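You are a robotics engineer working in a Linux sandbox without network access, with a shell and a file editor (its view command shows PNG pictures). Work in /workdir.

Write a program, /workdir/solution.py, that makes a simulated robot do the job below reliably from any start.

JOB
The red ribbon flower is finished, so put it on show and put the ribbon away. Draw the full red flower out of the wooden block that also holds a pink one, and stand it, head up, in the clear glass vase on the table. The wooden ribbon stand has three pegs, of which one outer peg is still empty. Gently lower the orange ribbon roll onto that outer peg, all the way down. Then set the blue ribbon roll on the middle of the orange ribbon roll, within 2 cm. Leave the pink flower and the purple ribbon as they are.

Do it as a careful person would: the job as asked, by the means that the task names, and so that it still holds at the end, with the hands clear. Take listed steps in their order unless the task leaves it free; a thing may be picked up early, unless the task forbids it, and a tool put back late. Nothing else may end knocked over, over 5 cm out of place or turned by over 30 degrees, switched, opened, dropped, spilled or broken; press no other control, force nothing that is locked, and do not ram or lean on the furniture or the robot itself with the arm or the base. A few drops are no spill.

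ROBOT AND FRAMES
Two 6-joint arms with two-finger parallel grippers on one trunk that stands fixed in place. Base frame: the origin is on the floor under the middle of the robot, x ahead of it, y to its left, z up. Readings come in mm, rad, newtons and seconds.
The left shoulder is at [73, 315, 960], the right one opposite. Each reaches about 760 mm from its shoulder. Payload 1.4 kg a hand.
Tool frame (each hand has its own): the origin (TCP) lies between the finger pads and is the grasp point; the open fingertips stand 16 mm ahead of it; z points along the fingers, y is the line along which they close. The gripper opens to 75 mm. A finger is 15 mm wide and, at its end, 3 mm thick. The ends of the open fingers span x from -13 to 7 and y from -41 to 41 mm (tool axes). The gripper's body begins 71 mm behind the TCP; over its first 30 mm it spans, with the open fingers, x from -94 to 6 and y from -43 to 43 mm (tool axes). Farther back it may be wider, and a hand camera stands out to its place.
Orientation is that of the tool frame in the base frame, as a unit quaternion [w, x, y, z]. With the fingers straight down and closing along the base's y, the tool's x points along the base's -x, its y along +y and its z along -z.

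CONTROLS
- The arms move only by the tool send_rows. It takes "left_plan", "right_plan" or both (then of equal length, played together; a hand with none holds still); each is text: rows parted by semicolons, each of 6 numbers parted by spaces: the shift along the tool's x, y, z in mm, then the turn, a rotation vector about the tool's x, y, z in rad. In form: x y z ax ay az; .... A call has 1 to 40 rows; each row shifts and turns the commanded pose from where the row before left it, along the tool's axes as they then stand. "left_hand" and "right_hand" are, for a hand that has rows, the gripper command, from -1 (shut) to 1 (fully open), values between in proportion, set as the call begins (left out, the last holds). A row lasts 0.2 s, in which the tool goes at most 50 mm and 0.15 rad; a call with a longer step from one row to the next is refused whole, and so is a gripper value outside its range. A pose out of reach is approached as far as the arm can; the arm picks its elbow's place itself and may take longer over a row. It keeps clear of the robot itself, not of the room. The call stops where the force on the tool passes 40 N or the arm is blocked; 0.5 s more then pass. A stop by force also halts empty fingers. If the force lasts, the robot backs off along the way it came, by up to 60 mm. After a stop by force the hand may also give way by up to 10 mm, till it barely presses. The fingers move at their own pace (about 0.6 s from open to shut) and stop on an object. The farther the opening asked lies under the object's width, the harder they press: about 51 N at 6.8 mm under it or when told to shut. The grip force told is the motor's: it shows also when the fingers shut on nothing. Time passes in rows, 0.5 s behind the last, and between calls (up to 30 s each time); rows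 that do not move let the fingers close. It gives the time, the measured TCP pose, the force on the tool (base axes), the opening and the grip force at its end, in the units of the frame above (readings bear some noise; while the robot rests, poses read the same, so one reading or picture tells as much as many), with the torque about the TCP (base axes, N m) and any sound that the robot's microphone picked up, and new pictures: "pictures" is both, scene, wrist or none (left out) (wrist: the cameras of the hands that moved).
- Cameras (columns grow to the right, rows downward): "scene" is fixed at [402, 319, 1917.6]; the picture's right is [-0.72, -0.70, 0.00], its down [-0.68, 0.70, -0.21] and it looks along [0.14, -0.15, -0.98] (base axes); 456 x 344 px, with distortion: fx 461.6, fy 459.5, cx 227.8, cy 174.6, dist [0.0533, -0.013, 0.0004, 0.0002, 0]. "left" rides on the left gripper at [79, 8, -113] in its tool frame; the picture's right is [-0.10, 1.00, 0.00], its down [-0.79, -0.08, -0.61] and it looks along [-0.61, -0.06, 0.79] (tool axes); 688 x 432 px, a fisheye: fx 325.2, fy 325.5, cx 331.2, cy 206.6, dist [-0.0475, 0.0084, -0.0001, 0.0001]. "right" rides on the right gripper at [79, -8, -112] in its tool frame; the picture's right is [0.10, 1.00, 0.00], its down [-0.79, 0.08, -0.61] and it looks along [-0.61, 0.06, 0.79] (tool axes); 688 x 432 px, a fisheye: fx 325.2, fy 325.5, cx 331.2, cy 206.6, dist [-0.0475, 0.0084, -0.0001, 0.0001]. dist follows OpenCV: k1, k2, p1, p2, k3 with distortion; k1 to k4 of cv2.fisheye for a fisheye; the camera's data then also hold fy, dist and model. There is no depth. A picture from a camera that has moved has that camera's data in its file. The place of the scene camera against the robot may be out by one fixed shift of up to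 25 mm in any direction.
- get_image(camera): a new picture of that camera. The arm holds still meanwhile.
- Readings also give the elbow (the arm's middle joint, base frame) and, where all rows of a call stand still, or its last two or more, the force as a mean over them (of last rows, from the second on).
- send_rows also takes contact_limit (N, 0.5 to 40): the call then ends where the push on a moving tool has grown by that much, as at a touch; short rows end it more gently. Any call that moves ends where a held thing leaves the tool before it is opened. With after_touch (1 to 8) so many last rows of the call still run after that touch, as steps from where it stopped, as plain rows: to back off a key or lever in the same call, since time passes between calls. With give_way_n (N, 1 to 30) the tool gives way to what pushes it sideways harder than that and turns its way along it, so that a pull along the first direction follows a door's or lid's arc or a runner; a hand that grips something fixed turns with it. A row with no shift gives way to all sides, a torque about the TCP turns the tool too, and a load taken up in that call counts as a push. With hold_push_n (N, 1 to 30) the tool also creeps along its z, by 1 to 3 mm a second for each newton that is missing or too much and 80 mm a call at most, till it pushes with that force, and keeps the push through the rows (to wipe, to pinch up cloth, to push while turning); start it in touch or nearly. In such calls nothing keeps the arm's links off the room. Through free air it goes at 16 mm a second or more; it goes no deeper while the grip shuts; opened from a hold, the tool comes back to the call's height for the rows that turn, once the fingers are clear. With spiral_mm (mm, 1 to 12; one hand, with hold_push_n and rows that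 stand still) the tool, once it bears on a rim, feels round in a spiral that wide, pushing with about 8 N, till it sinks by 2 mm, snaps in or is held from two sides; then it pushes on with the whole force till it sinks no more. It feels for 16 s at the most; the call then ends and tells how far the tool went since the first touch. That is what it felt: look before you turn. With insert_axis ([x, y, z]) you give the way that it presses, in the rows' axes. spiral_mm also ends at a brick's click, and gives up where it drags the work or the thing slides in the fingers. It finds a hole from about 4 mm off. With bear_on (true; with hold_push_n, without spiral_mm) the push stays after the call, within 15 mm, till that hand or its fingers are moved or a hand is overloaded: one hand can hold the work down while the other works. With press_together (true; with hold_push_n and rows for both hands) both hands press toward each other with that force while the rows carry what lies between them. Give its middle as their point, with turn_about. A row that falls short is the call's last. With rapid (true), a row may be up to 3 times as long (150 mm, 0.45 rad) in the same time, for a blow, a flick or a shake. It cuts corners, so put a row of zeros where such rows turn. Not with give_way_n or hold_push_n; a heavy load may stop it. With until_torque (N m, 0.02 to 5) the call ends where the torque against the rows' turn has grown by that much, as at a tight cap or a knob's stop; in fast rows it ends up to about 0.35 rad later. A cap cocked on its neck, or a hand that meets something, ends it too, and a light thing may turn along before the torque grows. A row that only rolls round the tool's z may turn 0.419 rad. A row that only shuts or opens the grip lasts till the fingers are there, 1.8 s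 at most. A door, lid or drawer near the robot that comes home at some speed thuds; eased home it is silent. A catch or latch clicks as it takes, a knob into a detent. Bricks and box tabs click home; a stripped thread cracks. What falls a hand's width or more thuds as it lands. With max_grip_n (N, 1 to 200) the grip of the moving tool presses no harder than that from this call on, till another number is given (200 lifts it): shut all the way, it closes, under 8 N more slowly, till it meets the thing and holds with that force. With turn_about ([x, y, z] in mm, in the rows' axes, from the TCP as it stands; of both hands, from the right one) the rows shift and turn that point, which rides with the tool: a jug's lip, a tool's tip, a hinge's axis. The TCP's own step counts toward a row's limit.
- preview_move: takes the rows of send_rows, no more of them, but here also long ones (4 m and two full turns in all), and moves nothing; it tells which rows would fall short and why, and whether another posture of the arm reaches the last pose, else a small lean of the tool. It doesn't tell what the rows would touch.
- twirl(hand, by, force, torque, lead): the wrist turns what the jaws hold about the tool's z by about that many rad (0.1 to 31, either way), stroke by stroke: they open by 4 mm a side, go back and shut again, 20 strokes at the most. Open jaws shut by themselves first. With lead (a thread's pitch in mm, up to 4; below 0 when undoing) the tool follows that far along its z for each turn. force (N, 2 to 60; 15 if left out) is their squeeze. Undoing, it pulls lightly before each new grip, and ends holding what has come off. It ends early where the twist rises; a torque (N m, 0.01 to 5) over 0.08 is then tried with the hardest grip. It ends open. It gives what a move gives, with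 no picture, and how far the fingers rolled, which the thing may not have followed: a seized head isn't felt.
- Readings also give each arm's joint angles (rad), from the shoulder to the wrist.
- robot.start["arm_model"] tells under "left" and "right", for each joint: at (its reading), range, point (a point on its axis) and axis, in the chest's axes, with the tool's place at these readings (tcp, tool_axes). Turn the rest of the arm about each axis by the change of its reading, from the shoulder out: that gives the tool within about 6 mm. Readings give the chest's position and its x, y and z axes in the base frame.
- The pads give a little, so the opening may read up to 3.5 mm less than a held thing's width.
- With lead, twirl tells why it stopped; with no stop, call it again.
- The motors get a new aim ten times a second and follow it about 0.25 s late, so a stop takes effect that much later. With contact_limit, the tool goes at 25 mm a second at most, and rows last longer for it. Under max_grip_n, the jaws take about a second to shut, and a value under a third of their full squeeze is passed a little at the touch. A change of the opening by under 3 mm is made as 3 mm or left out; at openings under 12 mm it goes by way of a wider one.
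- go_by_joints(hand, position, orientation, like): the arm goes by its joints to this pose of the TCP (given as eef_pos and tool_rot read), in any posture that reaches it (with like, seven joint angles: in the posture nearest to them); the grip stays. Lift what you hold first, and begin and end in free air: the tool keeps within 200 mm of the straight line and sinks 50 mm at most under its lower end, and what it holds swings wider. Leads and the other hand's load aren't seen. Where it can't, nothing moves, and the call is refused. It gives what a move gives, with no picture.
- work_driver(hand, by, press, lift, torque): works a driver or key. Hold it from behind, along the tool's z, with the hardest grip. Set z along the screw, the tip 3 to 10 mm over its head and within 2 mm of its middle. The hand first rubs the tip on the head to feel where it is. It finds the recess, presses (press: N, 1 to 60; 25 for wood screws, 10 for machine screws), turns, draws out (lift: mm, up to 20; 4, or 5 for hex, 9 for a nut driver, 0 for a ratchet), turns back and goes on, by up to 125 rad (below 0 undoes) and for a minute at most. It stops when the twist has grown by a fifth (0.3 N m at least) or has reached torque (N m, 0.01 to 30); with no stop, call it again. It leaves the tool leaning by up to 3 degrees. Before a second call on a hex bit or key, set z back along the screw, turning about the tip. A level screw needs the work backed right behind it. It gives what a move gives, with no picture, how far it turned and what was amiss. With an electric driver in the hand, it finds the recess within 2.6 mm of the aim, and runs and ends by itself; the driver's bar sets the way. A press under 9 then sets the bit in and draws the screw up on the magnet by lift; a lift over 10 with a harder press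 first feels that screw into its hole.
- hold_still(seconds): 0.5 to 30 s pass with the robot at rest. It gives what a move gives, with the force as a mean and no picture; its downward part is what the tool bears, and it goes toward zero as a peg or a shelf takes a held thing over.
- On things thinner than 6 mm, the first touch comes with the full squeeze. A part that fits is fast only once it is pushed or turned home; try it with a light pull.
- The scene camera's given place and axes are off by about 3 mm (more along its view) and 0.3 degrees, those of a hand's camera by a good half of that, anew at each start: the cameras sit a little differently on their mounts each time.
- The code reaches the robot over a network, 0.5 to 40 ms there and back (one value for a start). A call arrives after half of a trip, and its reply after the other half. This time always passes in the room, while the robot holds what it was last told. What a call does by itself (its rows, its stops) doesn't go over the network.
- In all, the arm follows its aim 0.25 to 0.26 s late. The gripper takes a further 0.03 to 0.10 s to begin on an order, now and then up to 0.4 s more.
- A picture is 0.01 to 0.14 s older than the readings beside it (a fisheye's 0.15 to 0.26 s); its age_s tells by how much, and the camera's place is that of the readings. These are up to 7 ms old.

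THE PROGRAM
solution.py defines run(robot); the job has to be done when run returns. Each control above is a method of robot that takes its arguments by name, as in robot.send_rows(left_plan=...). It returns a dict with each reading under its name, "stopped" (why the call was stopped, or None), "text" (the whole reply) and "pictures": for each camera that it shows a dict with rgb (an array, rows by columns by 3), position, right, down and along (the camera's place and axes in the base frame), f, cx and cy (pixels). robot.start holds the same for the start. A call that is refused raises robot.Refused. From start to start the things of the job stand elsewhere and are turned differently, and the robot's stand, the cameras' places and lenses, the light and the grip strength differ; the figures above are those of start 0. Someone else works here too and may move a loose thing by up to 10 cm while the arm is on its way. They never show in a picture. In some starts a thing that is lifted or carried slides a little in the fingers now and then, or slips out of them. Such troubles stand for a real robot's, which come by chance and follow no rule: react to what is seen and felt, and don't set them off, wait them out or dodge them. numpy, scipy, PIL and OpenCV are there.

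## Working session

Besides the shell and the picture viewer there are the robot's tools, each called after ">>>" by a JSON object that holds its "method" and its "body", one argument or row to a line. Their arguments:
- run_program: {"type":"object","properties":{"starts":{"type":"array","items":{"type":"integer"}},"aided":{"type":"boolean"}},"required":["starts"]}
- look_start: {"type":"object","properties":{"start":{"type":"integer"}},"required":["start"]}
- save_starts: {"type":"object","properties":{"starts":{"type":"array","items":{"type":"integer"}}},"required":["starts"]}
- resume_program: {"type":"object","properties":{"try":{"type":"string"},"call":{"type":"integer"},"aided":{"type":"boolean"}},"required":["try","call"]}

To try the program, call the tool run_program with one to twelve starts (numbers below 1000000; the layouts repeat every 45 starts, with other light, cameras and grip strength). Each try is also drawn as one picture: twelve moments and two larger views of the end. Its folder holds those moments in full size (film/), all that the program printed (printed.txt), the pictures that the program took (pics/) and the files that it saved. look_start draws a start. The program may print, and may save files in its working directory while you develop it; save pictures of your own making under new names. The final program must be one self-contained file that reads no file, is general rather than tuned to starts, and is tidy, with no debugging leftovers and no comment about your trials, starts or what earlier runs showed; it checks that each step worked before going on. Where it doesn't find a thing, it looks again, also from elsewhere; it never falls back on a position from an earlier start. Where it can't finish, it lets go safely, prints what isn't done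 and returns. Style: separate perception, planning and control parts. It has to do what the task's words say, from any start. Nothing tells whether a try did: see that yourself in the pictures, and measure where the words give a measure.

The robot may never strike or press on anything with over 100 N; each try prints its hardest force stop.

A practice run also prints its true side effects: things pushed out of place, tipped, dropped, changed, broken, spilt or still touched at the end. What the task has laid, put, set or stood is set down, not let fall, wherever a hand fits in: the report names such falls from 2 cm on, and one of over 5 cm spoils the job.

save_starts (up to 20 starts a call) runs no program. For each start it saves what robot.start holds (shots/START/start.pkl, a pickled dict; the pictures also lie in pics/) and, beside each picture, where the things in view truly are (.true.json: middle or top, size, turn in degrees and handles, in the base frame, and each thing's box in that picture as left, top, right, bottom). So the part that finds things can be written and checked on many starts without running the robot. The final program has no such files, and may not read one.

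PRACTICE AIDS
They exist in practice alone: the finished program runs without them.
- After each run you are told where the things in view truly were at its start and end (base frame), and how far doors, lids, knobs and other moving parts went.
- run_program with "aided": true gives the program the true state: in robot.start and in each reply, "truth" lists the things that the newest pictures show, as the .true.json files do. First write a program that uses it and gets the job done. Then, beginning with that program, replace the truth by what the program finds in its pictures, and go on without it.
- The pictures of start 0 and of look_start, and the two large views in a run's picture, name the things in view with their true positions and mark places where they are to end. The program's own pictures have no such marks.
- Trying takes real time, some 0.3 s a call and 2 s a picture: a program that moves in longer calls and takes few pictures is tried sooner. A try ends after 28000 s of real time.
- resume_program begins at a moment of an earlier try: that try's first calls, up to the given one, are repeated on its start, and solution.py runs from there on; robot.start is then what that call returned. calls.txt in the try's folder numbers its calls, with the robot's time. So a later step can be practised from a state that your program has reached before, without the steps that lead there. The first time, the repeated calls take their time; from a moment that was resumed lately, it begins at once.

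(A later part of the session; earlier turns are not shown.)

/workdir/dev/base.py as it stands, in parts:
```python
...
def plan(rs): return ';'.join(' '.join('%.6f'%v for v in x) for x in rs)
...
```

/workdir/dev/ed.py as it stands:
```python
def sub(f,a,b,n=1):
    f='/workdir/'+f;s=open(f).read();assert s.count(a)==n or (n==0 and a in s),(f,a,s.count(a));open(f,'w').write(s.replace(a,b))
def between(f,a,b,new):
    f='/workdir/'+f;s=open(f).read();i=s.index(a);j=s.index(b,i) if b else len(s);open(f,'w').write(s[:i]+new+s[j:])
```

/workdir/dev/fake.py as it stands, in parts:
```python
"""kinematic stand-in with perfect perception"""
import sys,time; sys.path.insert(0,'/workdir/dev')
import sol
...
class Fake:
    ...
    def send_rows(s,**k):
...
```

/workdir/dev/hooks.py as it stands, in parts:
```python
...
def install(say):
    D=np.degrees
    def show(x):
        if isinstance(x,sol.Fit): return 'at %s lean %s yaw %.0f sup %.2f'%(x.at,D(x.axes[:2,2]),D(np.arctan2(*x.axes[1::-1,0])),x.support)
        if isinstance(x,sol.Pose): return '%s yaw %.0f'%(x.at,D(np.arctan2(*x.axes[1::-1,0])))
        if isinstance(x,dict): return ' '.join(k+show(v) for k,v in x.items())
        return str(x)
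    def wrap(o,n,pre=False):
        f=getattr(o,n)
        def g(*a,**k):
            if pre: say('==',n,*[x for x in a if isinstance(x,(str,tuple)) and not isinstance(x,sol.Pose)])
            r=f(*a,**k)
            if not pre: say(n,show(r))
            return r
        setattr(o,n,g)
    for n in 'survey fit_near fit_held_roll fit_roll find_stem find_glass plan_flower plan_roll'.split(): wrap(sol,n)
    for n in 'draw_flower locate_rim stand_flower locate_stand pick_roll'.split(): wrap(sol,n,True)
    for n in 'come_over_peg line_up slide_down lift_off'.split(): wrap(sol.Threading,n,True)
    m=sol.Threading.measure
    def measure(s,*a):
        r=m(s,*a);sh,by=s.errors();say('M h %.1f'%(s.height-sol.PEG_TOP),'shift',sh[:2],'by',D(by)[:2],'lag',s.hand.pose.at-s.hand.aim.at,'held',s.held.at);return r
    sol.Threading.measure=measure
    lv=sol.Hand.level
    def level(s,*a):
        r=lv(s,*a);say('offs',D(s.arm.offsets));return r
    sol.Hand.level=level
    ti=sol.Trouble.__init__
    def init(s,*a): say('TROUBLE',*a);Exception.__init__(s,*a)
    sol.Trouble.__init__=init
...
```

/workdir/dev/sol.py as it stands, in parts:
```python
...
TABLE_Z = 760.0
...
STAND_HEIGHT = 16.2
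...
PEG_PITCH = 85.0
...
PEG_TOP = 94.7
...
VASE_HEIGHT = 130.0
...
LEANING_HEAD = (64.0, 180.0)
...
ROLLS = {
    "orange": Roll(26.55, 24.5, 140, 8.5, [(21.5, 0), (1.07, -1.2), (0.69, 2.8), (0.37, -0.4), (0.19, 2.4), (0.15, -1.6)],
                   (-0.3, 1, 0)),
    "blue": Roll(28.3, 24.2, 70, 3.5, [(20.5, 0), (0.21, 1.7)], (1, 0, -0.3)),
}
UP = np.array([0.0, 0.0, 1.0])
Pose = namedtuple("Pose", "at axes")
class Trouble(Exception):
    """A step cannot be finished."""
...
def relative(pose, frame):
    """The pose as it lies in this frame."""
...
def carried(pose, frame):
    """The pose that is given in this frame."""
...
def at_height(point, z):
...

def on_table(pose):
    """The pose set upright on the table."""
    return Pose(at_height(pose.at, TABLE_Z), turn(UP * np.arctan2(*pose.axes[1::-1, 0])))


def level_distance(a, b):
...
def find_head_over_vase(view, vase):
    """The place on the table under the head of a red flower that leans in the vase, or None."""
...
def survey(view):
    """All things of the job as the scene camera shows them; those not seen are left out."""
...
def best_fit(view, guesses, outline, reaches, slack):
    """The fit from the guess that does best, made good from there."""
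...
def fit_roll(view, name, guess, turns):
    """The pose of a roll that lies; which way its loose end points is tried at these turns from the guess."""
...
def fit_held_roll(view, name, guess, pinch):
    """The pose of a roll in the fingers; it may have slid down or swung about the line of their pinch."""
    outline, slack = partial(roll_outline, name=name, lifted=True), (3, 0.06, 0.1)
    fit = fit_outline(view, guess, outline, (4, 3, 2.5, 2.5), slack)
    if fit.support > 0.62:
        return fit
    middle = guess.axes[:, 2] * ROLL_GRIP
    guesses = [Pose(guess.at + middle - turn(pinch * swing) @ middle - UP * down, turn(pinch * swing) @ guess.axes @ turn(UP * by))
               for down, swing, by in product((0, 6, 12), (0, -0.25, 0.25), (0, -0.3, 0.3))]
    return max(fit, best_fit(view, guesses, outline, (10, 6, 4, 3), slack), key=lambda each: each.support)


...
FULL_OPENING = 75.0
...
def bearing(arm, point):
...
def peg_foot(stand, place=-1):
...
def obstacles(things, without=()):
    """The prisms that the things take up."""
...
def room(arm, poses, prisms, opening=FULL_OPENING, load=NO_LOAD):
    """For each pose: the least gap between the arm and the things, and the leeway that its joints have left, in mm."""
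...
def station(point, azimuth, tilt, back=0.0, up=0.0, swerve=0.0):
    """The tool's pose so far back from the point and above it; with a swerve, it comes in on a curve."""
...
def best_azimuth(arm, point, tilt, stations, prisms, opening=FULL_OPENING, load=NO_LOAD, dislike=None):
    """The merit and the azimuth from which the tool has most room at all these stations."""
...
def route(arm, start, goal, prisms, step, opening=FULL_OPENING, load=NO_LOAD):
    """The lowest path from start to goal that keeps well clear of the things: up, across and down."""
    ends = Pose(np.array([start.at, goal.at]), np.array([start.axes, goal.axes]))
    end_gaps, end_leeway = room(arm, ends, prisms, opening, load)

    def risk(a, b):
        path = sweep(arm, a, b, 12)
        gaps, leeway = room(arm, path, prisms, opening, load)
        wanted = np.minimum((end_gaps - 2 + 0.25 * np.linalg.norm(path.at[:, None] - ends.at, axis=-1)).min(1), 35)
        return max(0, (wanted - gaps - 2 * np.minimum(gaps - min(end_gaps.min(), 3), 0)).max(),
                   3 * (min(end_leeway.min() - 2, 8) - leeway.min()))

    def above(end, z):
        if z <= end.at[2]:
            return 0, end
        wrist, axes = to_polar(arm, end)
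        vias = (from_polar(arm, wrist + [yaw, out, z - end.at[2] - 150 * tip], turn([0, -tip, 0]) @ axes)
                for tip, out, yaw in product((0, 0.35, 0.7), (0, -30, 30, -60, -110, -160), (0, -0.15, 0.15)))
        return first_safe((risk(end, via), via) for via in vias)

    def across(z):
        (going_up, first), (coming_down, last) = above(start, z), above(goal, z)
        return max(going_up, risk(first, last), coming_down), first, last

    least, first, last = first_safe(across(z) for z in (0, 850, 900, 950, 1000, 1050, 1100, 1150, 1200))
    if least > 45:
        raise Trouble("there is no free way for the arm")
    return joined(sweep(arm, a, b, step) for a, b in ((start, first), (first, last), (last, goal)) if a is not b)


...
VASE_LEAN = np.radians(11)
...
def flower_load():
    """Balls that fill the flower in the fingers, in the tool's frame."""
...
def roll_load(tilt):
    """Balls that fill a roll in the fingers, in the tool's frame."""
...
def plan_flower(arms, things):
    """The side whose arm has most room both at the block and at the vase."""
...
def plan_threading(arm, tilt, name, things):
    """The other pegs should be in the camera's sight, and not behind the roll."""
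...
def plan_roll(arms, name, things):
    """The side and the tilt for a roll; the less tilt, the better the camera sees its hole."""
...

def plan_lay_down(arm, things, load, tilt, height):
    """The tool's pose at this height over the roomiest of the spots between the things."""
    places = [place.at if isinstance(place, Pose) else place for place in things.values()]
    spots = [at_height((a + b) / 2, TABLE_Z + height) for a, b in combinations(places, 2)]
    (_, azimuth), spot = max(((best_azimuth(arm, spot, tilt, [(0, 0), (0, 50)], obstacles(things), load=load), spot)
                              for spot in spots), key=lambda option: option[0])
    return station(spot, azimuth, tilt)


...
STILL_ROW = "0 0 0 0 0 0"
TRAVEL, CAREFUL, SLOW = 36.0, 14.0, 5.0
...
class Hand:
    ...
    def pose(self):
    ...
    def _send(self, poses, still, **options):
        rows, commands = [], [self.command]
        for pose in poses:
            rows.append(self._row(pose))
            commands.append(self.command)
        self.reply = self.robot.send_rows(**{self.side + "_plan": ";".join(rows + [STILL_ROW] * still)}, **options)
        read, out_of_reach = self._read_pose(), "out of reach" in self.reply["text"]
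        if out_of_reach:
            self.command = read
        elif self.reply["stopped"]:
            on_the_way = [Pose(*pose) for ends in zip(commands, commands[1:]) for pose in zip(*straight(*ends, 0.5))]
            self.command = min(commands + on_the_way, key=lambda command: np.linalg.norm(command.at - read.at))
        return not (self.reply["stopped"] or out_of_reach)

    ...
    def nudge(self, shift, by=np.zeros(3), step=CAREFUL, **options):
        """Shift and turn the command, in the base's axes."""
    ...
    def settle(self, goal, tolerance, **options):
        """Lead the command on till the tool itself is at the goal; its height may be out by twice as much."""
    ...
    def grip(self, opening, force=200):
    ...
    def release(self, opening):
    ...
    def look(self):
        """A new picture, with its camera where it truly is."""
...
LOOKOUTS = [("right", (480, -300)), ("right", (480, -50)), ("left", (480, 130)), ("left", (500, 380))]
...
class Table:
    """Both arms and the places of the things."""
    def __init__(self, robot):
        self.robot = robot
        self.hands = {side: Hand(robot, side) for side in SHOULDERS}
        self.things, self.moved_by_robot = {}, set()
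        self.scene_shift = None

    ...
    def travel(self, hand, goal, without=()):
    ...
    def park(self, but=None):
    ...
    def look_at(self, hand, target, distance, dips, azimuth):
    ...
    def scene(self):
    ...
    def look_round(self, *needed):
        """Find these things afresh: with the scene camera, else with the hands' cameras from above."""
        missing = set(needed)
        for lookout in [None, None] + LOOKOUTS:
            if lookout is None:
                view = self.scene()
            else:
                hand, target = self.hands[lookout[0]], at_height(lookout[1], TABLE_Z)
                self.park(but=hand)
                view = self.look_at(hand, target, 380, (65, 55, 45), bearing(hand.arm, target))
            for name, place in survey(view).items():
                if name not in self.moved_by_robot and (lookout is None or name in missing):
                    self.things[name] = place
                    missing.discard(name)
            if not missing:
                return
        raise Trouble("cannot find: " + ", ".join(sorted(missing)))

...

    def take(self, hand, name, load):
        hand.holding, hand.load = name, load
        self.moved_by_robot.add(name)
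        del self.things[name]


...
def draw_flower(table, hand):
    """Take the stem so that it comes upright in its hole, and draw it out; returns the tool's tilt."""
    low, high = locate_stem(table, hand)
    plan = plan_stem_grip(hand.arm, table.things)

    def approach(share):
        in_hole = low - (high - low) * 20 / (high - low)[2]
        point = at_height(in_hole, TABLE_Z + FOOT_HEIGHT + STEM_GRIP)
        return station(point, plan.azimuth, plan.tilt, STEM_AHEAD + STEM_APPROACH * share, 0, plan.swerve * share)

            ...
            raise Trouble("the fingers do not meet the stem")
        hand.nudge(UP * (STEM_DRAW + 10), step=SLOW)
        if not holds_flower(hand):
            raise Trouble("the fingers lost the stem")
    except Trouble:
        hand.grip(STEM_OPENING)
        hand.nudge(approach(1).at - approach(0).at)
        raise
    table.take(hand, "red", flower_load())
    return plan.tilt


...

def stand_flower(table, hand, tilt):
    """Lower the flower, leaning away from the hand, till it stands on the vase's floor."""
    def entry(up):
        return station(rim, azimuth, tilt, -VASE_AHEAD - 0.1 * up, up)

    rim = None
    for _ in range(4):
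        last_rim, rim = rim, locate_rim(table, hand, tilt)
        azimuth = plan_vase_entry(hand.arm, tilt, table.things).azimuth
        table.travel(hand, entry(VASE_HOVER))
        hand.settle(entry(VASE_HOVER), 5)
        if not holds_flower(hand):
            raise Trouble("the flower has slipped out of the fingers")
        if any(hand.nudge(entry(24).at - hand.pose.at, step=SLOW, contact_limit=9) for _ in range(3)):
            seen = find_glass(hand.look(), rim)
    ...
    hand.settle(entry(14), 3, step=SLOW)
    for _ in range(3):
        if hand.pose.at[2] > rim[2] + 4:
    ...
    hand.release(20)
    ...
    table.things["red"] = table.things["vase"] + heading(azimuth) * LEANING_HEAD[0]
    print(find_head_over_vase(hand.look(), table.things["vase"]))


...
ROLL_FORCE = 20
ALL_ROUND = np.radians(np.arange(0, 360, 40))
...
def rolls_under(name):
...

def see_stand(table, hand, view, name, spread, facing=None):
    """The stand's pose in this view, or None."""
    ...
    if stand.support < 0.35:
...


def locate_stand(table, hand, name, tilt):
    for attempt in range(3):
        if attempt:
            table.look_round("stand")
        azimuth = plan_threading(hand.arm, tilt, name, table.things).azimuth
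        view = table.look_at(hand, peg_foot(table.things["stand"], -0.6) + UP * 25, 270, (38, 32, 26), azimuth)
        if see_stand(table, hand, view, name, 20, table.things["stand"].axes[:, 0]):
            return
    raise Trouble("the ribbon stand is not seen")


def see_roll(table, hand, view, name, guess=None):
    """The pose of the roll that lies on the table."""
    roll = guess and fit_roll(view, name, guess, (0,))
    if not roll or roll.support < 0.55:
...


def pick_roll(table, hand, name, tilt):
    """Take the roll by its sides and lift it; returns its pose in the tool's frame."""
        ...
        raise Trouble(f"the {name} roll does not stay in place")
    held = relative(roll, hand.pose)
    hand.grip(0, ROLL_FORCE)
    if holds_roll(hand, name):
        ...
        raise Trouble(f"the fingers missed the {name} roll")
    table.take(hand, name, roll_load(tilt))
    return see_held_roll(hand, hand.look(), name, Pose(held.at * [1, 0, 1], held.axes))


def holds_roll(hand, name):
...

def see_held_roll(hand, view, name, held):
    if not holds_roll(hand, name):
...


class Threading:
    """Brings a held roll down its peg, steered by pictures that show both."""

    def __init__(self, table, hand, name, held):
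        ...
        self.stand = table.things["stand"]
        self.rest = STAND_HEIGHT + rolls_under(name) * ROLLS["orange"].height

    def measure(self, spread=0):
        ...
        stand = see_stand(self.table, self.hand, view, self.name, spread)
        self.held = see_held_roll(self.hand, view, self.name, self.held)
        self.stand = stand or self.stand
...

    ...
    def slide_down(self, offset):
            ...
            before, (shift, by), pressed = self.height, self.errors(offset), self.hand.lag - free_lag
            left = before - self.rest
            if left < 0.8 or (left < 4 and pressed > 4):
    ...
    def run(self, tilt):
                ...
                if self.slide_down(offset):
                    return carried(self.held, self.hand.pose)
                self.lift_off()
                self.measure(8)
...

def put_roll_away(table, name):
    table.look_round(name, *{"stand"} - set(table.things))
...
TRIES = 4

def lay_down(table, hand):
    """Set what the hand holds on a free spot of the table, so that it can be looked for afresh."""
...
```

View /workdir/view/a.png

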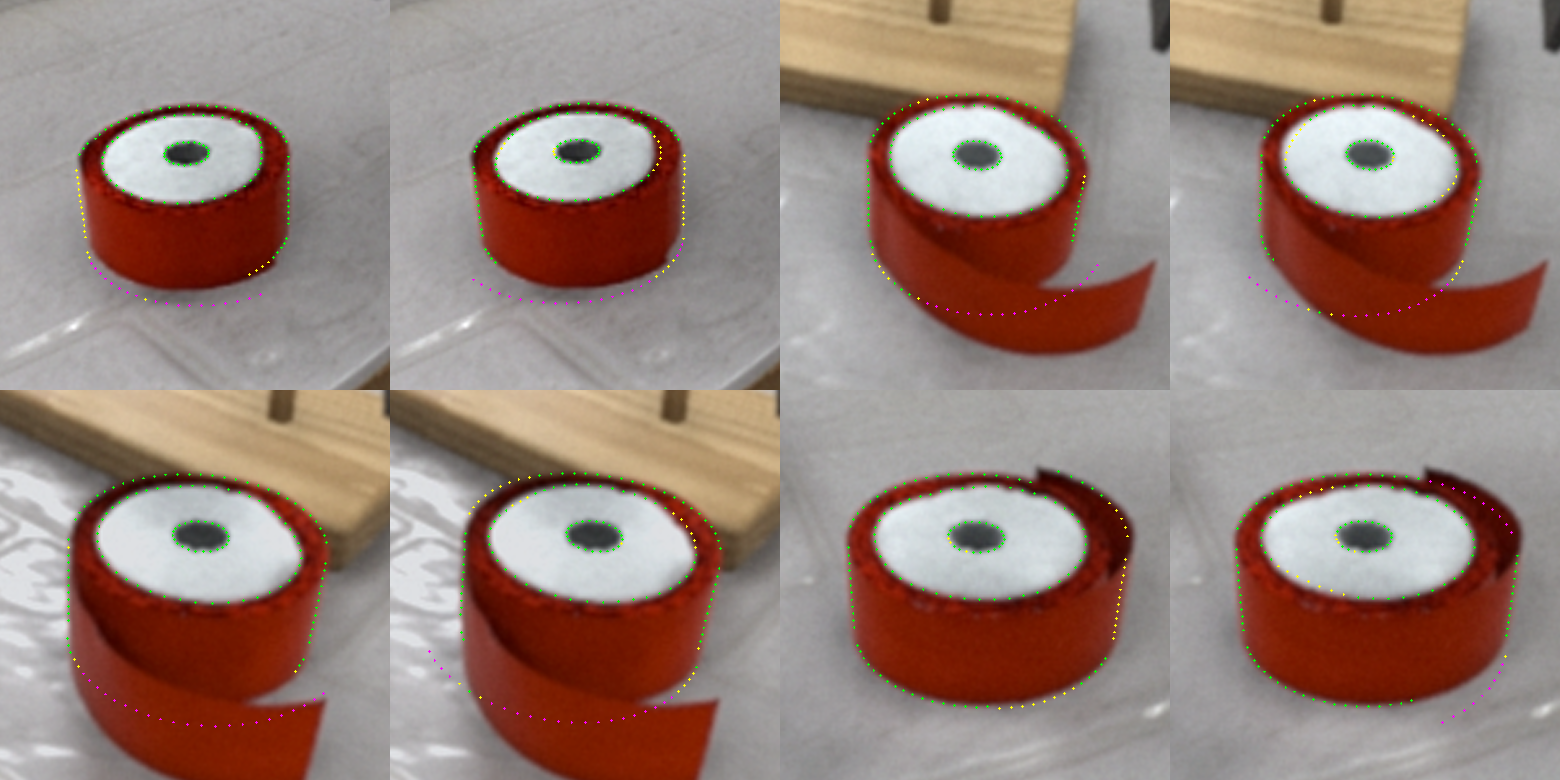

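```bash
cd /workdir && cat > dev/e3.py <<'EOF'
import sys; sys.path.insert(0,'/workdir/dev')
from ed import *
J='src/40_job.py'
sub('src/14_outline.py','''    return max(fit, best_fit(view, guesses, outline, (10, 6, 4, 3), slack), key=lambda each: each.support)
''','''    slid = best_fit(view, guesses, outline, (10, 6, 4, 3), slack)
    return slid if slid.support > fit.support + 0.12 else fit
''')
C='src/30_control.py'
sub(C,'''        self.reply = self.robot.send_rows(**{self.side + "_plan": ";".join(rows + [STILL_ROW] * still)}, **options)
''','''        try:
            self.reply = self.robot.send_rows(**{self.side + "_plan": ";".join(rows + [STILL_ROW] * still)}, **options)
        except self.robot.Refused as refusal:
            self.command = commands[0]
            raise Trouble(f"the {self.side} arm refused a move: {refusal}") from refusal
''')
sub('src/20_plan.py','''    end_gaps, end_leeway = room(arm, ends, prisms, opening, load)
''','''    end_gaps, end_leeway = room(arm, ends, prisms, opening, load)
    if end_gaps[1] < -15:
        raise Trouble("there is no room for the arm where it is to go")
''')
between('src/22_tasks.py','def plan_lay_down',None,'''def plan_lay_down(arm, things):
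    """The tool's pose that lays the flower on the roomiest of the spots between the things."""
    places, tilt = [position(place) for place in things.values()], np.radians(12)
    spots = [at_height(a + (b - a) * share, TABLE_Z + 32) for a, b in combinations(places, 2) for share in (0.35, 0.65)]
    stations, prisms = [(0, 0), (0, 50)], obstacles(things)
    options = [(best_azimuth(arm, spot, tilt, stations, prisms, load=flower_load()), spot) for spot in spots]
    (_, azimuth), spot = max(options, key=lambda option: option[0])
    return station(spot, azimuth, tilt)


''')
sub('src/00_head.py','''def on_table(pose):''','''def position(place):
    """Of a place that is a pose or a mere point."""
    return place.at if isinstance(place, Pose) else place


def on_table(pose):''')
sub(J,'''        self.things, self.moved_by_robot = {}, set()
''','''        self.things, self.taken_at, self.in_place = {}, {}, set()
''')
between(J,'        missing = set(needed)','            if not missing:','''        missing = set(needed)
        for lookout in [None, None] + LOOKOUTS:
            if lookout is None:
                found = survey(self.scene())
            else:
                hand, target = self.hands[lookout[0]], at_height(lookout[1], TABLE_Z)
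                self.park(but=hand)
                seen = survey(self.look_at(hand, target, 380, (65, 55, 45), bearing(hand.arm, target)))
                found = {name: seen[name] for name in missing & set(seen) if level_distance(position(seen[name]), target) < 240}
            held = {hand.holding for hand in self.hands.values()}
            self.things.update({name: found[name] for name in set(found) - self.in_place - held})
            missing -= set(found)
''')
between(J,'    def take(self','\n\n# ---','''    def take(self, hand, name, load, grip):
        hand.holding, hand.load = name, load
        self.taken_at[name] = grip
        del self.things[name]

    def holder(self, name):
        return next((hand for hand in self.hands.values() if hand.holding == name), None)
''')
sub(J,'''    table.take(hand, "red", flower_load())
    return plan.tilt
''','''    table.take(hand, "red", flower_load(), approach(0))
''')
sub(J,'and draw it out; returns the tool\'s tilt."""','and draw it out."""')
sub(J,'''def stand_flower(table, hand, tilt):''','''def stand_flower(table, hand):''')
sub(J,'''    rim = None
    for _ in range(4):''','''    tilt, rim = np.arccos(-table.taken_at["red"].axes[2, 2]) - VASE_LEAN, None
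    for _ in range(4):''')
between(J,'    print(find_head_over_vase(','\n\n# ---','''

def flower_is_in_vase(table):
    """The scene camera tells whether the head is by the vase, and a hand's camera whether it is above the rim."""
    things = table.things
    head = find_head_over_vase(table.scene(), things["vase"])
    if head is None:
        return False
    things["red"] = head
    hand = min(table.hands.values(), key=lambda hand: level_distance(hand.arm.shoulder, head))
    view = table.look_at(hand, head + UP * VASE_HEIGHT, 300, (10, 18, 26), bearing(hand.arm, head))
    return find_head_over_vase(view, things["vase"]) is not None


def show_flower(table):
    hand = table.holder("red")
    if hand is None:
        if "red" in table.taken_at and flower_is_in_vase(table):
            return
        table.look_round("red", "pink", "block", "vase")
        hand = table.hands[plan_flower(table.arms, table.things)]
        table.park(but=hand)
        draw_flower(table, hand)
    stand_flower(table, hand)
    if find_head_over_vase(hand.look(), table.things["vase"]) is None:
        raise Trouble("the flower is not seen standing in the vase")
''')
sub(J,'''    held = relative(roll, hand.pose)
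    hand.grip(0, ROLL_FORCE)''','''    grip, held = hand.pose, relative(roll, hand.pose)
    hand.grip(0, ROLL_FORCE)''')
sub(J,'table.take(hand, name, roll_load(tilt))','table.take(hand, name, roll_load(tilt), grip)')
between(J,'def see_held_roll(','\n\nclass Threading','''def see_held_roll(hand, view, name, held, on_peg=False):
    """The roll's pose in the tool's frame.  On the peg it cannot have gone far, even if it shows badly."""
    if not holds_roll(hand, name):
        raise Trouble(f"the {name} roll has slipped out of the fingers")
    roll = fit_held_roll(view, name, carried(held, hand.pose), hand.pose.axes[:, 1])
    if roll.support > 0.42:
        return relative(roll, hand.pose)
    if on_peg:
        return held
    raise Trouble(f"the {name} roll is not seen well in the fingers")
''')
sub(J,'see_held_roll(self.hand, view, self.name, self.held)','see_held_roll(self.hand, view, self.name, self.held, self.height < PEG_TOP - 15)')
sub(J,'''        self.rest = STAND_HEIGHT + rolls_under(name) * ROLLS["orange"].height
''','')
sub(J,'left = before - self.rest','left = before - resting_place(self.name)[2]')
sub(J,'''def see_stand(''','''def resting_place(name):
    """Of the roll's underside, in the stand's frame."""
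    return np.array([-PEG_PITCH, 0, STAND_HEIGHT + rolls_under(name) * ROLLS["orange"].height])


def see_stand(''')
sub(J,'''                    return carried(self.held, self.hand.pose)
''','''                    return
''')
between(J,'def locate_stand(','\n\ndef see_roll','''def locate_stand(table, hand, name, tilt):
    """Look at the stand from near where the hand will be; returns that view."""
    for attempt in range(3):
        if attempt:
            table.look_round("stand")
        azimuth = plan_threading(hand.arm, tilt, name, table.things).azimuth
        view = table.look_at(hand, peg_foot(table.things["stand"], -0.6) + UP * 25, 270, (38, 32, 26), azimuth)
        if see_stand(table, hand, view, name, 20, table.things["stand"].axes[:, 0]):
            return view
    raise Trouble("the ribbon stand is not seen")
''')
between(J,'def put_roll_away(','\n\n# ---','''def rests_on_peg(view, name, stand):
    expected = carried(Pose(resting_place(name), np.eye(3)), stand)
    seen = fit_roll(view, name, expected, ALL_ROUND)
    return seen.support > 0.35 and np.linalg.norm(seen.at - expected.at) < 7


def put_roll_away(table, name):
    table.look_round(name, *{"stand"} - set(table.things))
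    side, tilt = plan_roll(table.arms, name, table.things)
    hand = table.hands[side]
    table.park(but=hand)
    view = locate_stand(table, hand, name, tilt)
    if level_distance(table.things[name], peg_foot(table.things["stand"])) > 25:
        threading = Threading(table, hand, name, pick_roll(table, hand, name, tilt))
        threading.run(tilt)
        hand.release(FULL_OPENING)
        hand.nudge(UP * 25 - hand.pose.axes[:, 2] * 45)
        view = hand.look()
        see_stand(table, hand, view, name, 0)
    if not rests_on_peg(view, name, table.things["stand"]):
        raise Trouble(f"the {name} roll is not seen resting on the peg")
''')
between(J,'def lay_down(',None,'''def set_down(table, hand):
    """Put a roll back where it was taken from, or lay the flower on a free spot."""
    if hand.width > 0.3:
        spot = plan_lay_down(hand.arm, table.things) if hand.holding == "red" else table.taken_at[hand.holding]
        table.travel(hand, Pose(spot.at + UP * 50, spot.axes))
        hand.settle(spot, 2.5, step=SLOW)
        hand.release(FULL_OPENING)
        hand.nudge(UP * 60)
    else:
        hand.release(FULL_OPENING)


def free_hands(table, keep=None):
    for hand in table.hands.values():
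        if hand.holding and (hand.holding != keep or hand.width <= 0.3):
            set_down(table, hand)


def succeeds(table, step, keep=None):
    """Try a step afresh till it works.  Between the tries, only the thing to keep stays in the hand."""
    for _ in range(TRIES):
        try:
            free_hands(table, keep)
            step(table)
            return True
        except Trouble as trouble:
            print("Trouble:", trouble)
    return False


def run(robot):
    table = Table(robot)
    succeeds(table, Table.clear_view)
    if succeeds(table, show_flower, keep="red"):
        table.in_place |= {"red", "vase"}
    else:
        print("Not done: the red flower is not in the vase.")
    if not succeeds(table, partial(put_roll_away, name="orange")):
        print("Not done: the orange and the blue roll are not on the peg.")
    elif not succeeds(table, partial(put_roll_away, name="blue")):
        print("Not done: the blue roll is not on the orange one.")
    succeeds(table, Table.park)
''')
EOF
python3 dev/e3.py && dev/build.sh && python3 -m pyflakes dev/sol.py 2>&1 | head; grep -n moved_by dev/sol.py; echo '{}' > dev/faults.json; sed -n 1,200p dev/fake.py | head -70
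```

```text
python3.13: No module named pyflakes
"""kinematic stand-in with perfect perception"""
import sys,time; sys.path.insert(0,'/workdir/dev')
import sol
from sol import *
from truth import layout
import pickle
np.set_printoptions(precision=1,suppress=True,linewidth=200)
START=pickle.load(open('/workdir/shots/0/start.pkl','rb'))
class V: origin=np.zeros(3);axes=np.eye(3)
class Fake:
    Refused=ValueError
    def __init__(s,seed,jiggle=False):
        T=layout(seed%45);T['stand']=Pose(T['stand'],turn(UP*np.pi/2));T['block']=Pose(T['block'],np.eye(3));s.T=T
        rng=np.random.default_rng(seed)
        if jiggle:
            for _ in range(50):
                n=rng.choice(['vase','orange','blue']);p=T[n]+heading(rng.uniform(0,6.28))*rng.uniform(40,100)
                ok=p[0]>T['stand'].at[0]-195+45
                for pr in obstacles(T,[n]):
                    if np.linalg.norm(np.maximum(np.abs((p-pr.pose.at)@pr.pose.axes[:,:2])-pr.half,0))-pr.radius<38+20 and pr.low==0: ok=False
                if ok: T[n]=p;s.moved=n;break
        s.start=dict(START);s.r=dict(START);s.r['stopped']=None;s.rows=0;s.worst=[];s.held={};s.open={'left':75,'right':75};s.label=''
    def pose(s,h):
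        w,x,y,z=s.r[h+'_tool_rot'];return Pose(np.array(s.r[h+'_eef_pos'],float),Rotation.from_quat([x,y,z,w]).as_matrix())
    def send_rows(s,**k):
        h='left' if 'left_plan' in k else 'right';p=s.pose(h);s.r=dict(s.r,text='')
        if h+'_hand' in k:
            o=(k[h+'_hand']+1)/2*75;s.open[h]=o
            if h in s.held and o>5:
                n,rel=s.held.pop(h);q=carried(rel,p)
                if n=='red': s.T[n]=s.T['vase']+unit(at_height(p.axes[:,2],0))*55
                else: s.T.pop(n,None)
            elif o==0:
                n=min(('red','orange','blue'),key=lambda n:level_distance(s.T[n],p.at) if n in s.T else 1e9)
                s.held[h]=n,relative(Pose(s.T.pop(n),np.eye(3)),p);s.open[h]={'red':1,'orange':54,'blue':55}[n]
            s.r[h+'_gripper_width']=s.open[h]
        for row in k[h+'_plan'].split(';'):
            v=np.array(row.split(),float);s.rows+=1
            assert np.linalg.norm(v[:3])<=50 and np.linalg.norm(v[3:])<=0.15,v
            q=Pose(p.at+p.axes@v[:3],p.axes@turn(v[3:]));one=Pose(q.at[None],q.axes[None])
            T={n:x for n,x in s.T.items() if not(n in('red','orange','blue') and level_distance(x,q.at)<60) and not (n=='vase' and level_distance(x,q.at)<80 and 'red' not in s.T or n=='vase' and level_distance(x,q.at)<80 and level_distance(x,s.T['red'])<70)}
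            g,l=room(Arm(SHOULDERS[h],np.zeros(6)),one,obstacles(T,['peg'] if level_distance(peg_foot(s.T['stand']),q.at)<50 else []),s.open[h])
            s.worst.append((g[0],l[0],s.label))
            if l[0]<-9 and s.rows>1: s.r['text']='out of reach';s.oor=s.label;break
            p=q
        x,y,z,w=Rotation.from_matrix(p.axes).as_quat();s.r[h+'_eef_pos']=p.at;s.r[h+'_tool_rot']=[w,x,y,z];return s.r
    def get_image(s,camera): return {'pictures':{camera:None}}
def go(seed,jiggle):
    f=Fake(seed,jiggle);msgs=[]
    sol.View=lambda p:V();sol.survey=lambda v:dict(f.T)
    def fn(v,g,o,sp):
        if o is sol.rim_outline: return Fit(f.T['vase'],np.eye(3),1)
        return Fit(*f.T['block' if o is sol.block_outline else 'stand'],1)
    sol.fit_near=fn;sol.find_glass=lambda v,r:r;sol.find_stem=lambda v,a,b,sp:(a,b);sol.find_vase=lambda *a:f.T['vase'];sol.find_head=lambda v,n,*a:f.T.get(n)
    sol.find_roll=lambda v,n,*a,**k:f.T.get(n);sol.fit_held_roll=sol.fit_roll=lambda v,n,g,*a:Fit(g.at,g.axes,1)
    sol.print=lambda *a:msgs.append(' '.join(map(str,a)))
    def ti(s,*a): msgs.append('T:'+f.label+':'+a[0]);Exception.__init__(s,*a)
    sol.Trouble.__init__=ti
    go.f=f;t=time.time();sol.run(f)
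    g=min(f.worst);l=min(f.worst[30:] or f.worst,key=lambda w:w[1])
    return '%3d %-6s rows %d cpu %.0f gap %.0f %s leeway %.0f %s %s'%(seed,getattr(f,'moved',''),f.rows,time.time()-t,g[0],g[2],l[1],l[2],msgs or ''),g[0]<3 or l[1]<0 or bool(msgs)
def label(o,n):
    fn=getattr(o,n)
    def g(*a,**k):
        old=go.f.label;go.f.label=old+'/'+n[:9]
        try: return fn(*a,**k)
        finally: go.f.label=old
    setattr(o,n,g)
for n in 'draw_flower stand_flower locate_stand pick_roll'.split(): label(sol,n)
for n in 'travel park'.split(): label(sol.Table,n)
```

```bash
cd /workdir && python3 - <<'EOF'
import sys; sys.path.insert(0,'/workdir/dev')
from ed import *
sub('src/40_job.py','head + UP * VASE_HEIGHT, 300,','head + UP * LEANING_HEAD[1], 300,')
sub('dev/fake.py',"    sol.print=","    sol.find_head_over_vase=lambda v,p:f.T.get('red');sol.rests_on_peg=lambda *a:True\n    sol.print=")
sub('dev/hooks.py',"find_stem find_glass","find_stem find_glass find_head_over_vase rests_on_peg")
EOF
dev/build.sh; tail -12 dev/fake.py; OMP_NUM_THREADS=1 timeout 550 python3 dev/fake.py 'range(45)' 2>&1 | tail -20; cat solution.py
```

```text
        try: return fn(*a,**k)
        finally: go.f.label=old
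    setattr(o,n,g)
for n in 'draw_flower stand_flower locate_stand pick_roll'.split(): label(sol,n)
for n in 'travel park'.split(): label(sol.Table,n)
label(sol.Threading,'run')
def job(a): return go(*a)
if __name__=='__main__':
    from multiprocessing import Pool
    seeds=eval(sys.argv[1]);j=len(sys.argv)>2
    for txt,bad in Pool(2).imap(job,[(s,j) for s in seeds]):
        if bad or len(seeds)<6: print(txt,flush=True)
  0        rows 591 cpu 8 gap 1 /pick_roll leeway 10 /park/travel 
 10        rows 576 cpu 6 gap 1 /draw_flow leeway 3 /draw_flow 
import sys; sys.path.insert(0,'/workdir/dev')
import hooks
def run(robot): hooks.run(robot)
```

>>> {"method": "run_program", "body": {
  "starts": [84,85,86,87,88,89,90,91,92,93,94,95]
}}

```text
start 84: the program ran to its end; ended at 231 s after 142 calls; force stops 0; side effects: none; picture: runs/028_start84/film.png
truly, at the start (base frame, mm): finished flower middle [521.0, 230.0, 868.0], turned -90.0 degrees; glass vase middle [463.0, 87.0, 825.0], turned 0.0 degrees; ribbon roll middle [391.0, -214.0, 772.0], turned 154.0 degrees; third ribbon stand peg top [530.0, -215.0, 776.0], turned -90.0 degrees; ribbon roll middle [437.0, -118.0, 772.0], turned 108.0 degrees; ribbon end middle [381.0, -236.0, 773.0], its own corners [[363.0, -209.0, 760.0], [412.0, -242.0, 760.0], [412.0, -242.0, 785.0], [363.0, -209.0, 785.0]], 15% lying open; glued petal middle [355.0, 256.0, 954.0], its own corners [[365.0, 253.0, 949.0], [358.0, 268.0, 962.0], [343.0, 261.0, 962.0], [350.0, 246.0, 949.0]], 84% lying open; glued petal middle [383.0, 253.0, 955.0], its own corners [[386.0, 242.0, 951.0], [395.0, 255.0, 965.0], [382.0, 265.0, 964.0], [373.0, 252.0, 950.0]], 78% lying open; glued petal middle [366.0,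 250.0, 966.0], its own corners [[374.0, 247.0, 959.0], [373.0, 253.0, 979.0], [357.0, 253.0, 978.0], [358.0, 246.0, 958.0]], 42% lying open; finished flower middle [371.0, 230.0, 868.0], turned -90.0 degrees; glued petal middle [339.0, 233.0, 954.0], its own corners [[346.0, 241.0, 949.0], [331.0, 243.0, 963.0], [329.0, 226.0, 962.0], [345.0, 224.0, 949.0]], 84% lying open; glued petal middle [395.0, 226.0, 956.0], its own corners [[387.0, 219.0, 950.0], [402.0, 217.0, 965.0], [404.0, 233.0, 966.0], [390.0, 235.0, 950.0]], 80% lying open; glued petal middle [386.0, 230.0, 967.0], its own corners [[383.0, 222.0, 959.0], [389.0, 222.0, 979.0], [388.0, 238.0, 979.0], [383.0, 238.0, 959.0]], 37% lying open; glued petal middle [346.0, 230.0, 965.0], its own corners [[350.0, 238.0, 958.0], [343.0, 238.0, 977.0], [343.0, 222.0, 977.0], [350.0, 222.0, 958.0]], 44% lying open; glued petal middle [505.0, 256.0, 953.0], its own corners [[515.0, 253.0, 949.0], [508.0, 268.0, 962.0], [493.0, 261.0, 961.0], [500.0, 247.0, 948.0]], 86% lying open; glued petal middle [365.0, 211.0, 966.0], its own corners [[357.0, 214.0, 958.0], [356.0, 208.0, 978.0], [372.0, 207.0, 979.0], [374.0, 213.0, 959.0]], 38% lying open
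truly, at the end (base frame, mm): finished flower middle [480.0, 82.0, 858.0], turned -23.0 degrees; glass vase middle [464.0, 86.0, 825.0], turned 0.0 degrees; ribbon roll middle [532.0, -214.0, 788.0], turned 131.0 degrees; third ribbon stand peg top [531.0, -215.0, 776.0], turned -90.0 degrees; ribbon roll middle [532.0, -216.0, 813.0], turned 129.0 degrees; glued petal middle [355.0, 256.0, 954.0], its own corners [[365.0, 253.0, 949.0], [358.0, 268.0, 962.0], [343.0, 261.0, 962.0], [350.0, 246.0, 949.0]], 85% lying open; glued petal middle [366.0, 250.0, 966.0], its own corners [[374.0, 247.0, 959.0], [373.0, 253.0, 979.0], [357.0, 252.0, 978.0], [358.0, 246.0, 958.0]], 42% lying open; glued petal middle [339.0, 233.0, 954.0], its own corners [[346.0, 241.0, 949.0], [331.0, 243.0, 963.0], [329.0, 226.0, 962.0], [345.0, 224.0, 949.0]], 84% lying open; glued petal middle [346.0, 230.0, 965.0], its own corners [[350.0, 238.0, 958.0], [343.0, 238.0, 977.0], [343.0, 222.0, 977.0], [350.0, 222.0, 958.0]], 44% lying open; glued petal middle [383.0, 253.0, 955.0], its own corners [[386.0, 242.0, 951.0], [395.0, 255.0, 965.0], [381.0, 265.0, 964.0], [373.0, 252.0, 950.0]], 78% lying open; glued petal middle [386.0, 230.0, 967.0], its own corners [[383.0, 222.0, 959.0], [389.0, 222.0, 979.0], [388.0, 238.0, 979.0], [383.0, 238.0, 959.0]], 37% lying open; glued petal middle [365.0, 211.0, 966.0], its own corners [[357.0, 214.0, 958.0], [356.0, 208.0, 978.0], [372.0, 207.0, 979.0], [374.0, 213.0, 959.0]], 39% lying open; glued petal middle [351.0, 206.0, 954.0], its own corners [[348.0, 216.0, 948.0], [339.0, 204.0, 963.0], [353.0, 194.0, 963.0], [362.0, 208.0, 950.0]], 82% lying open; glued petal middle [395.0, 226.0, 956.0], its own corners [[387.0, 219.0, 950.0], [402.0, 217.0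, 965.0], [404.0, 233.0, 966.0], [390.0, 235.0, 950.0]], 80% lying open; finished flower middle [371.0, 230.0, 868.0], turned -90.0 degrees; glued petal middle [376.0, 204.0, 955.0], its own corners [[366.0, 207.0, 950.0], [371.0, 192.0, 964.0], [387.0, 198.0, 965.0], [382.0, 213.0, 951.0]], 81% lying open

start 85: the program ran to its end; ended at 256 s after 150 calls; force stops 0; side effects: none; picture: runs/028_start85/film.png
truly, at the start (base frame, mm): finished flower middle [571.0, 280.0, 868.0], turned -90.0 degrees; glass vase middle [567.0, 143.0, 825.0], turned -112.0 degrees; ribbon roll middle [432.0, -150.0, 772.0], turned 133.0 degrees; third ribbon stand peg top [580.0, -165.0, 776.0], turned -90.0 degrees; ribbon roll middle [446.0, -42.0, 772.0], turned 149.0 degrees; glued petal middle [405.0, 306.0, 954.0], its own corners [[415.0, 303.0, 949.0], [408.0, 318.0, 962.0], [393.0, 311.0, 962.0], [400.0, 296.0, 949.0]], 84% lying open; finished flower middle [421.0, 280.0, 868.0], turned -90.0 degrees; glued petal middle [433.0, 303.0, 955.0], its own corners [[436.0, 292.0, 951.0], [445.0, 305.0, 965.0], [432.0, 315.0, 964.0], [423.0, 302.0, 950.0]], 78% lying open; glued petal middle [416.0, 300.0, 966.0], its own corners [[424.0, 297.0, 959.0], [423.0, 303.0, 979.0], [407.0, 303.0, 978.0], [408.0, 296.0, 958.0]], 42% lying open; glued petal middle [389.0, 283.0, 954.0], its own corners [[396.0, 291.0, 949.0], [381.0, 293.0, 963.0], [379.0, 276.0, 962.0], [395.0, 274.0, 949.0]], 84% lying open; glued petal middle [396.0, 280.0, 965.0], its own corners [[400.0, 288.0, 958.0], [393.0, 288.0, 977.0], [393.0, 272.0, 977.0], [400.0, 272.0, 958.0]], 44% lying open; glued petal middle [436.0, 280.0, 967.0], its own corners [[433.0, 272.0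, 959.0], [439.0, 272.0, 979.0], [438.0, 288.0, 979.0], [433.0, 288.0, 959.0]], 37% lying open; glued petal middle [445.0, 276.0, 956.0], its own corners [[437.0, 269.0, 950.0], [452.0, 267.0, 965.0], [454.0, 283.0, 966.0], [440.0, 285.0, 950.0]], 80% lying open; glued petal middle [401.0, 256.0, 954.0], its own corners [[398.0, 266.0, 948.0], [389.0, 254.0, 963.0], [403.0, 244.0, 963.0], [412.0, 258.0, 950.0]], 82% lying open; glued petal middle [415.0, 261.0, 966.0], its own corners [[407.0, 264.0, 958.0], [406.0, 258.0, 978.0], [422.0, 257.0, 979.0], [424.0, 263.0, 959.0]], 38% lying open; ribbon end middle [414.0, -167.0, 773.0], its own corners [[408.0, -135.0, 760.0], [442.0, -184.0, 760.0], [442.0, -184.0, 785.0], [408.0, -135.0, 785.0]], 16% lying open
truly, at the end (base frame, mm): finished flower middle [583.0, 145.0, 858.0], turned -21.0 degrees; glass vase middle [567.0, 143.0, 825.0], turned -112.0 degrees; ribbon roll middle [583.0, -165.0, 789.0], turned 117.0 degrees; third ribbon stand peg top [582.0, -165.0, 776.0], turned -90.0 degrees; ribbon roll middle [583.0, -166.0, 814.0], turned 159.0 degrees; glued petal middle [404.0, 306.0, 954.0], its own corners [[415.0, 303.0, 949.0], [407.0, 318.0, 962.0], [393.0, 311.0, 962.0], [400.0, 296.0, 949.0]], 84% lying open; glued petal middle [388.0, 283.0, 954.0], its own corners [[396.0, 291.0, 949.0], [381.0, 293.0, 963.0], [378.0, 276.0, 962.0], [394.0, 274.0, 949.0]], 86% lying open; glued petal middle [415.0, 300.0, 966.0], its own corners [[424.0, 297.0, 959.0], [423.0, 303.0, 979.0], [407.0, 302.0, 978.0], [408.0, 296.0, 958.0]], 41% lying open; glued petal middle [396.0, 280.0, 965.0], its own corners [[400.0, 288.0, 958.0], [393.0, 288.0, 977.0], [392.0, 272.0, 977.0], [400.0, 272.0, 958.0]], 44%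 lying open; glued petal middle [433.0, 303.0, 955.0], its own corners [[436.0, 292.0, 951.0], [445.0, 305.0, 965.0], [431.0, 314.0, 964.0], [423.0, 302.0, 950.0]], 77% lying open; glued petal middle [401.0, 256.0, 954.0], its own corners [[398.0, 266.0, 948.0], [389.0, 254.0, 963.0], [402.0, 244.0, 963.0], [412.0, 258.0, 950.0]], 83% lying open; glued petal middle [435.0, 280.0, 967.0], its own corners [[432.0, 272.0, 959.0], [438.0, 272.0, 979.0], [438.0, 288.0, 979.0], [432.0, 288.0, 959.0]], 37% lying open; glued petal middle [415.0, 261.0, 966.0], its own corners [[407.0, 264.0, 958.0], [406.0, 258.0, 978.0], [422.0, 257.0, 979.0], [423.0, 263.0, 959.0]], 39% lying open; finished flower middle [420.0, 280.0, 868.0], turned -90.0 degrees; glued petal middle [444.0, 276.0, 956.0], its own corners [[437.0, 269.0, 950.0], [452.0, 267.0, 965.0], [453.0, 283.0, 966.0], [439.0, 285.0, 950.0]], 79% lying open; glued petal middle [426.0, 254.0, 955.0], its own corners [[416.0, 257.0, 950.0], [421.0, 242.0, 964.0], [436.0, 248.0, 965.0], [432.0, 263.0, 951.0]], 81% lying open

start 86: the program ran to its end; ended at 229 s after 133 calls; force stops 0; side effects: none; picture: runs/028_start86/film.png
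truly, at the start (base frame, mm): finished flower middle [621.0, 230.0, 868.0], turned -90.0 degrees; glass vase middle [510.0, 120.0, 825.0], turned -14.0 degrees; ribbon roll middle [545.0, -280.0, 772.0], turned -3.0 degrees; third ribbon stand peg top [630.0, -215.0, 776.0], turned -90.0 degrees; ribbon roll middle [495.0, -145.0, 772.0], turned 170.0 degrees; glued petal middle [439.0, 233.0, 954.0], its own corners [[446.0, 241.0, 949.0], [431.0, 243.0, 963.0], [429.0, 226.0, 962.0], [445.0, 224.0, 949.0]], 84% lying open; glued petal middle [455.0, 256.0, 954.0], its own corners [[465.0, 253.0, 949.0], [458.0, 268.0, 962.0], [443.0, 261.0, 962.0], [450.0, 246.0, 949.0]], 84% lying open; glued petal middle [446.0, 230.0, 965.0], its own corners [[450.0, 238.0, 958.0], [443.0, 238.0, 977.0], [443.0, 222.0, 977.0], [450.0, 222.0, 958.0]], 44% lying open; finished flower middle [471.0, 230.0, 868.0], turned -90.0 degrees; glued petal middle [466.0, 250.0, 966.0], its own corners [[474.0, 247.0, 959.0], [473.0, 253.0, 979.0], [457.0, 253.0, 978.0], [458.0, 246.0, 958.0]], 42% lying open; glued petal middle [451.0, 206.0, 954.0], its own corners [[448.0, 216.0, 948.0], [439.0, 204.0, 963.0], [453.0, 194.0, 963.0], [462.0, 208.0, 950.0]], 82% lying open; ribbon end middle [546.0, -255.0, 773.0], its own corners [[572.0, -274.0, 760.0], [514.0, -263.0, 760.0], [514.0, -263.0, 785.0], [572.0, -274.0, 785.0]], 15% lying open; glued petal middle [483.0, 253.0, 955.0], its own corners [[486.0, 242.0, 951.0], [495.0, 255.0, 965.0], [482.0, 265.0, 964.0], [473.0, 252.0, 950.0]], 78% lying open; ribbon end middle [470.0, -158.0, 773.0], its own corners [[466.0, -140.0, 760.0], [479.0, -174.0, 760.0], [480.0, -174.0, 785.0], [466.0, -140.0, 785.0]], 18% lying open; glued petal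 middle [465.0, 211.0, 966.0], its own corners [[457.0, 214.0, 958.0], [456.0, 208.0, 978.0], [472.0, 207.0, 979.0], [474.0, 213.0, 959.0]], 38% lying open; glued petal middle [476.0, 204.0, 955.0], its own corners [[466.0, 207.0, 950.0], [471.0, 192.0, 964.0], [487.0, 198.0, 965.0], [482.0, 213.0, 951.0]], 81% lying open
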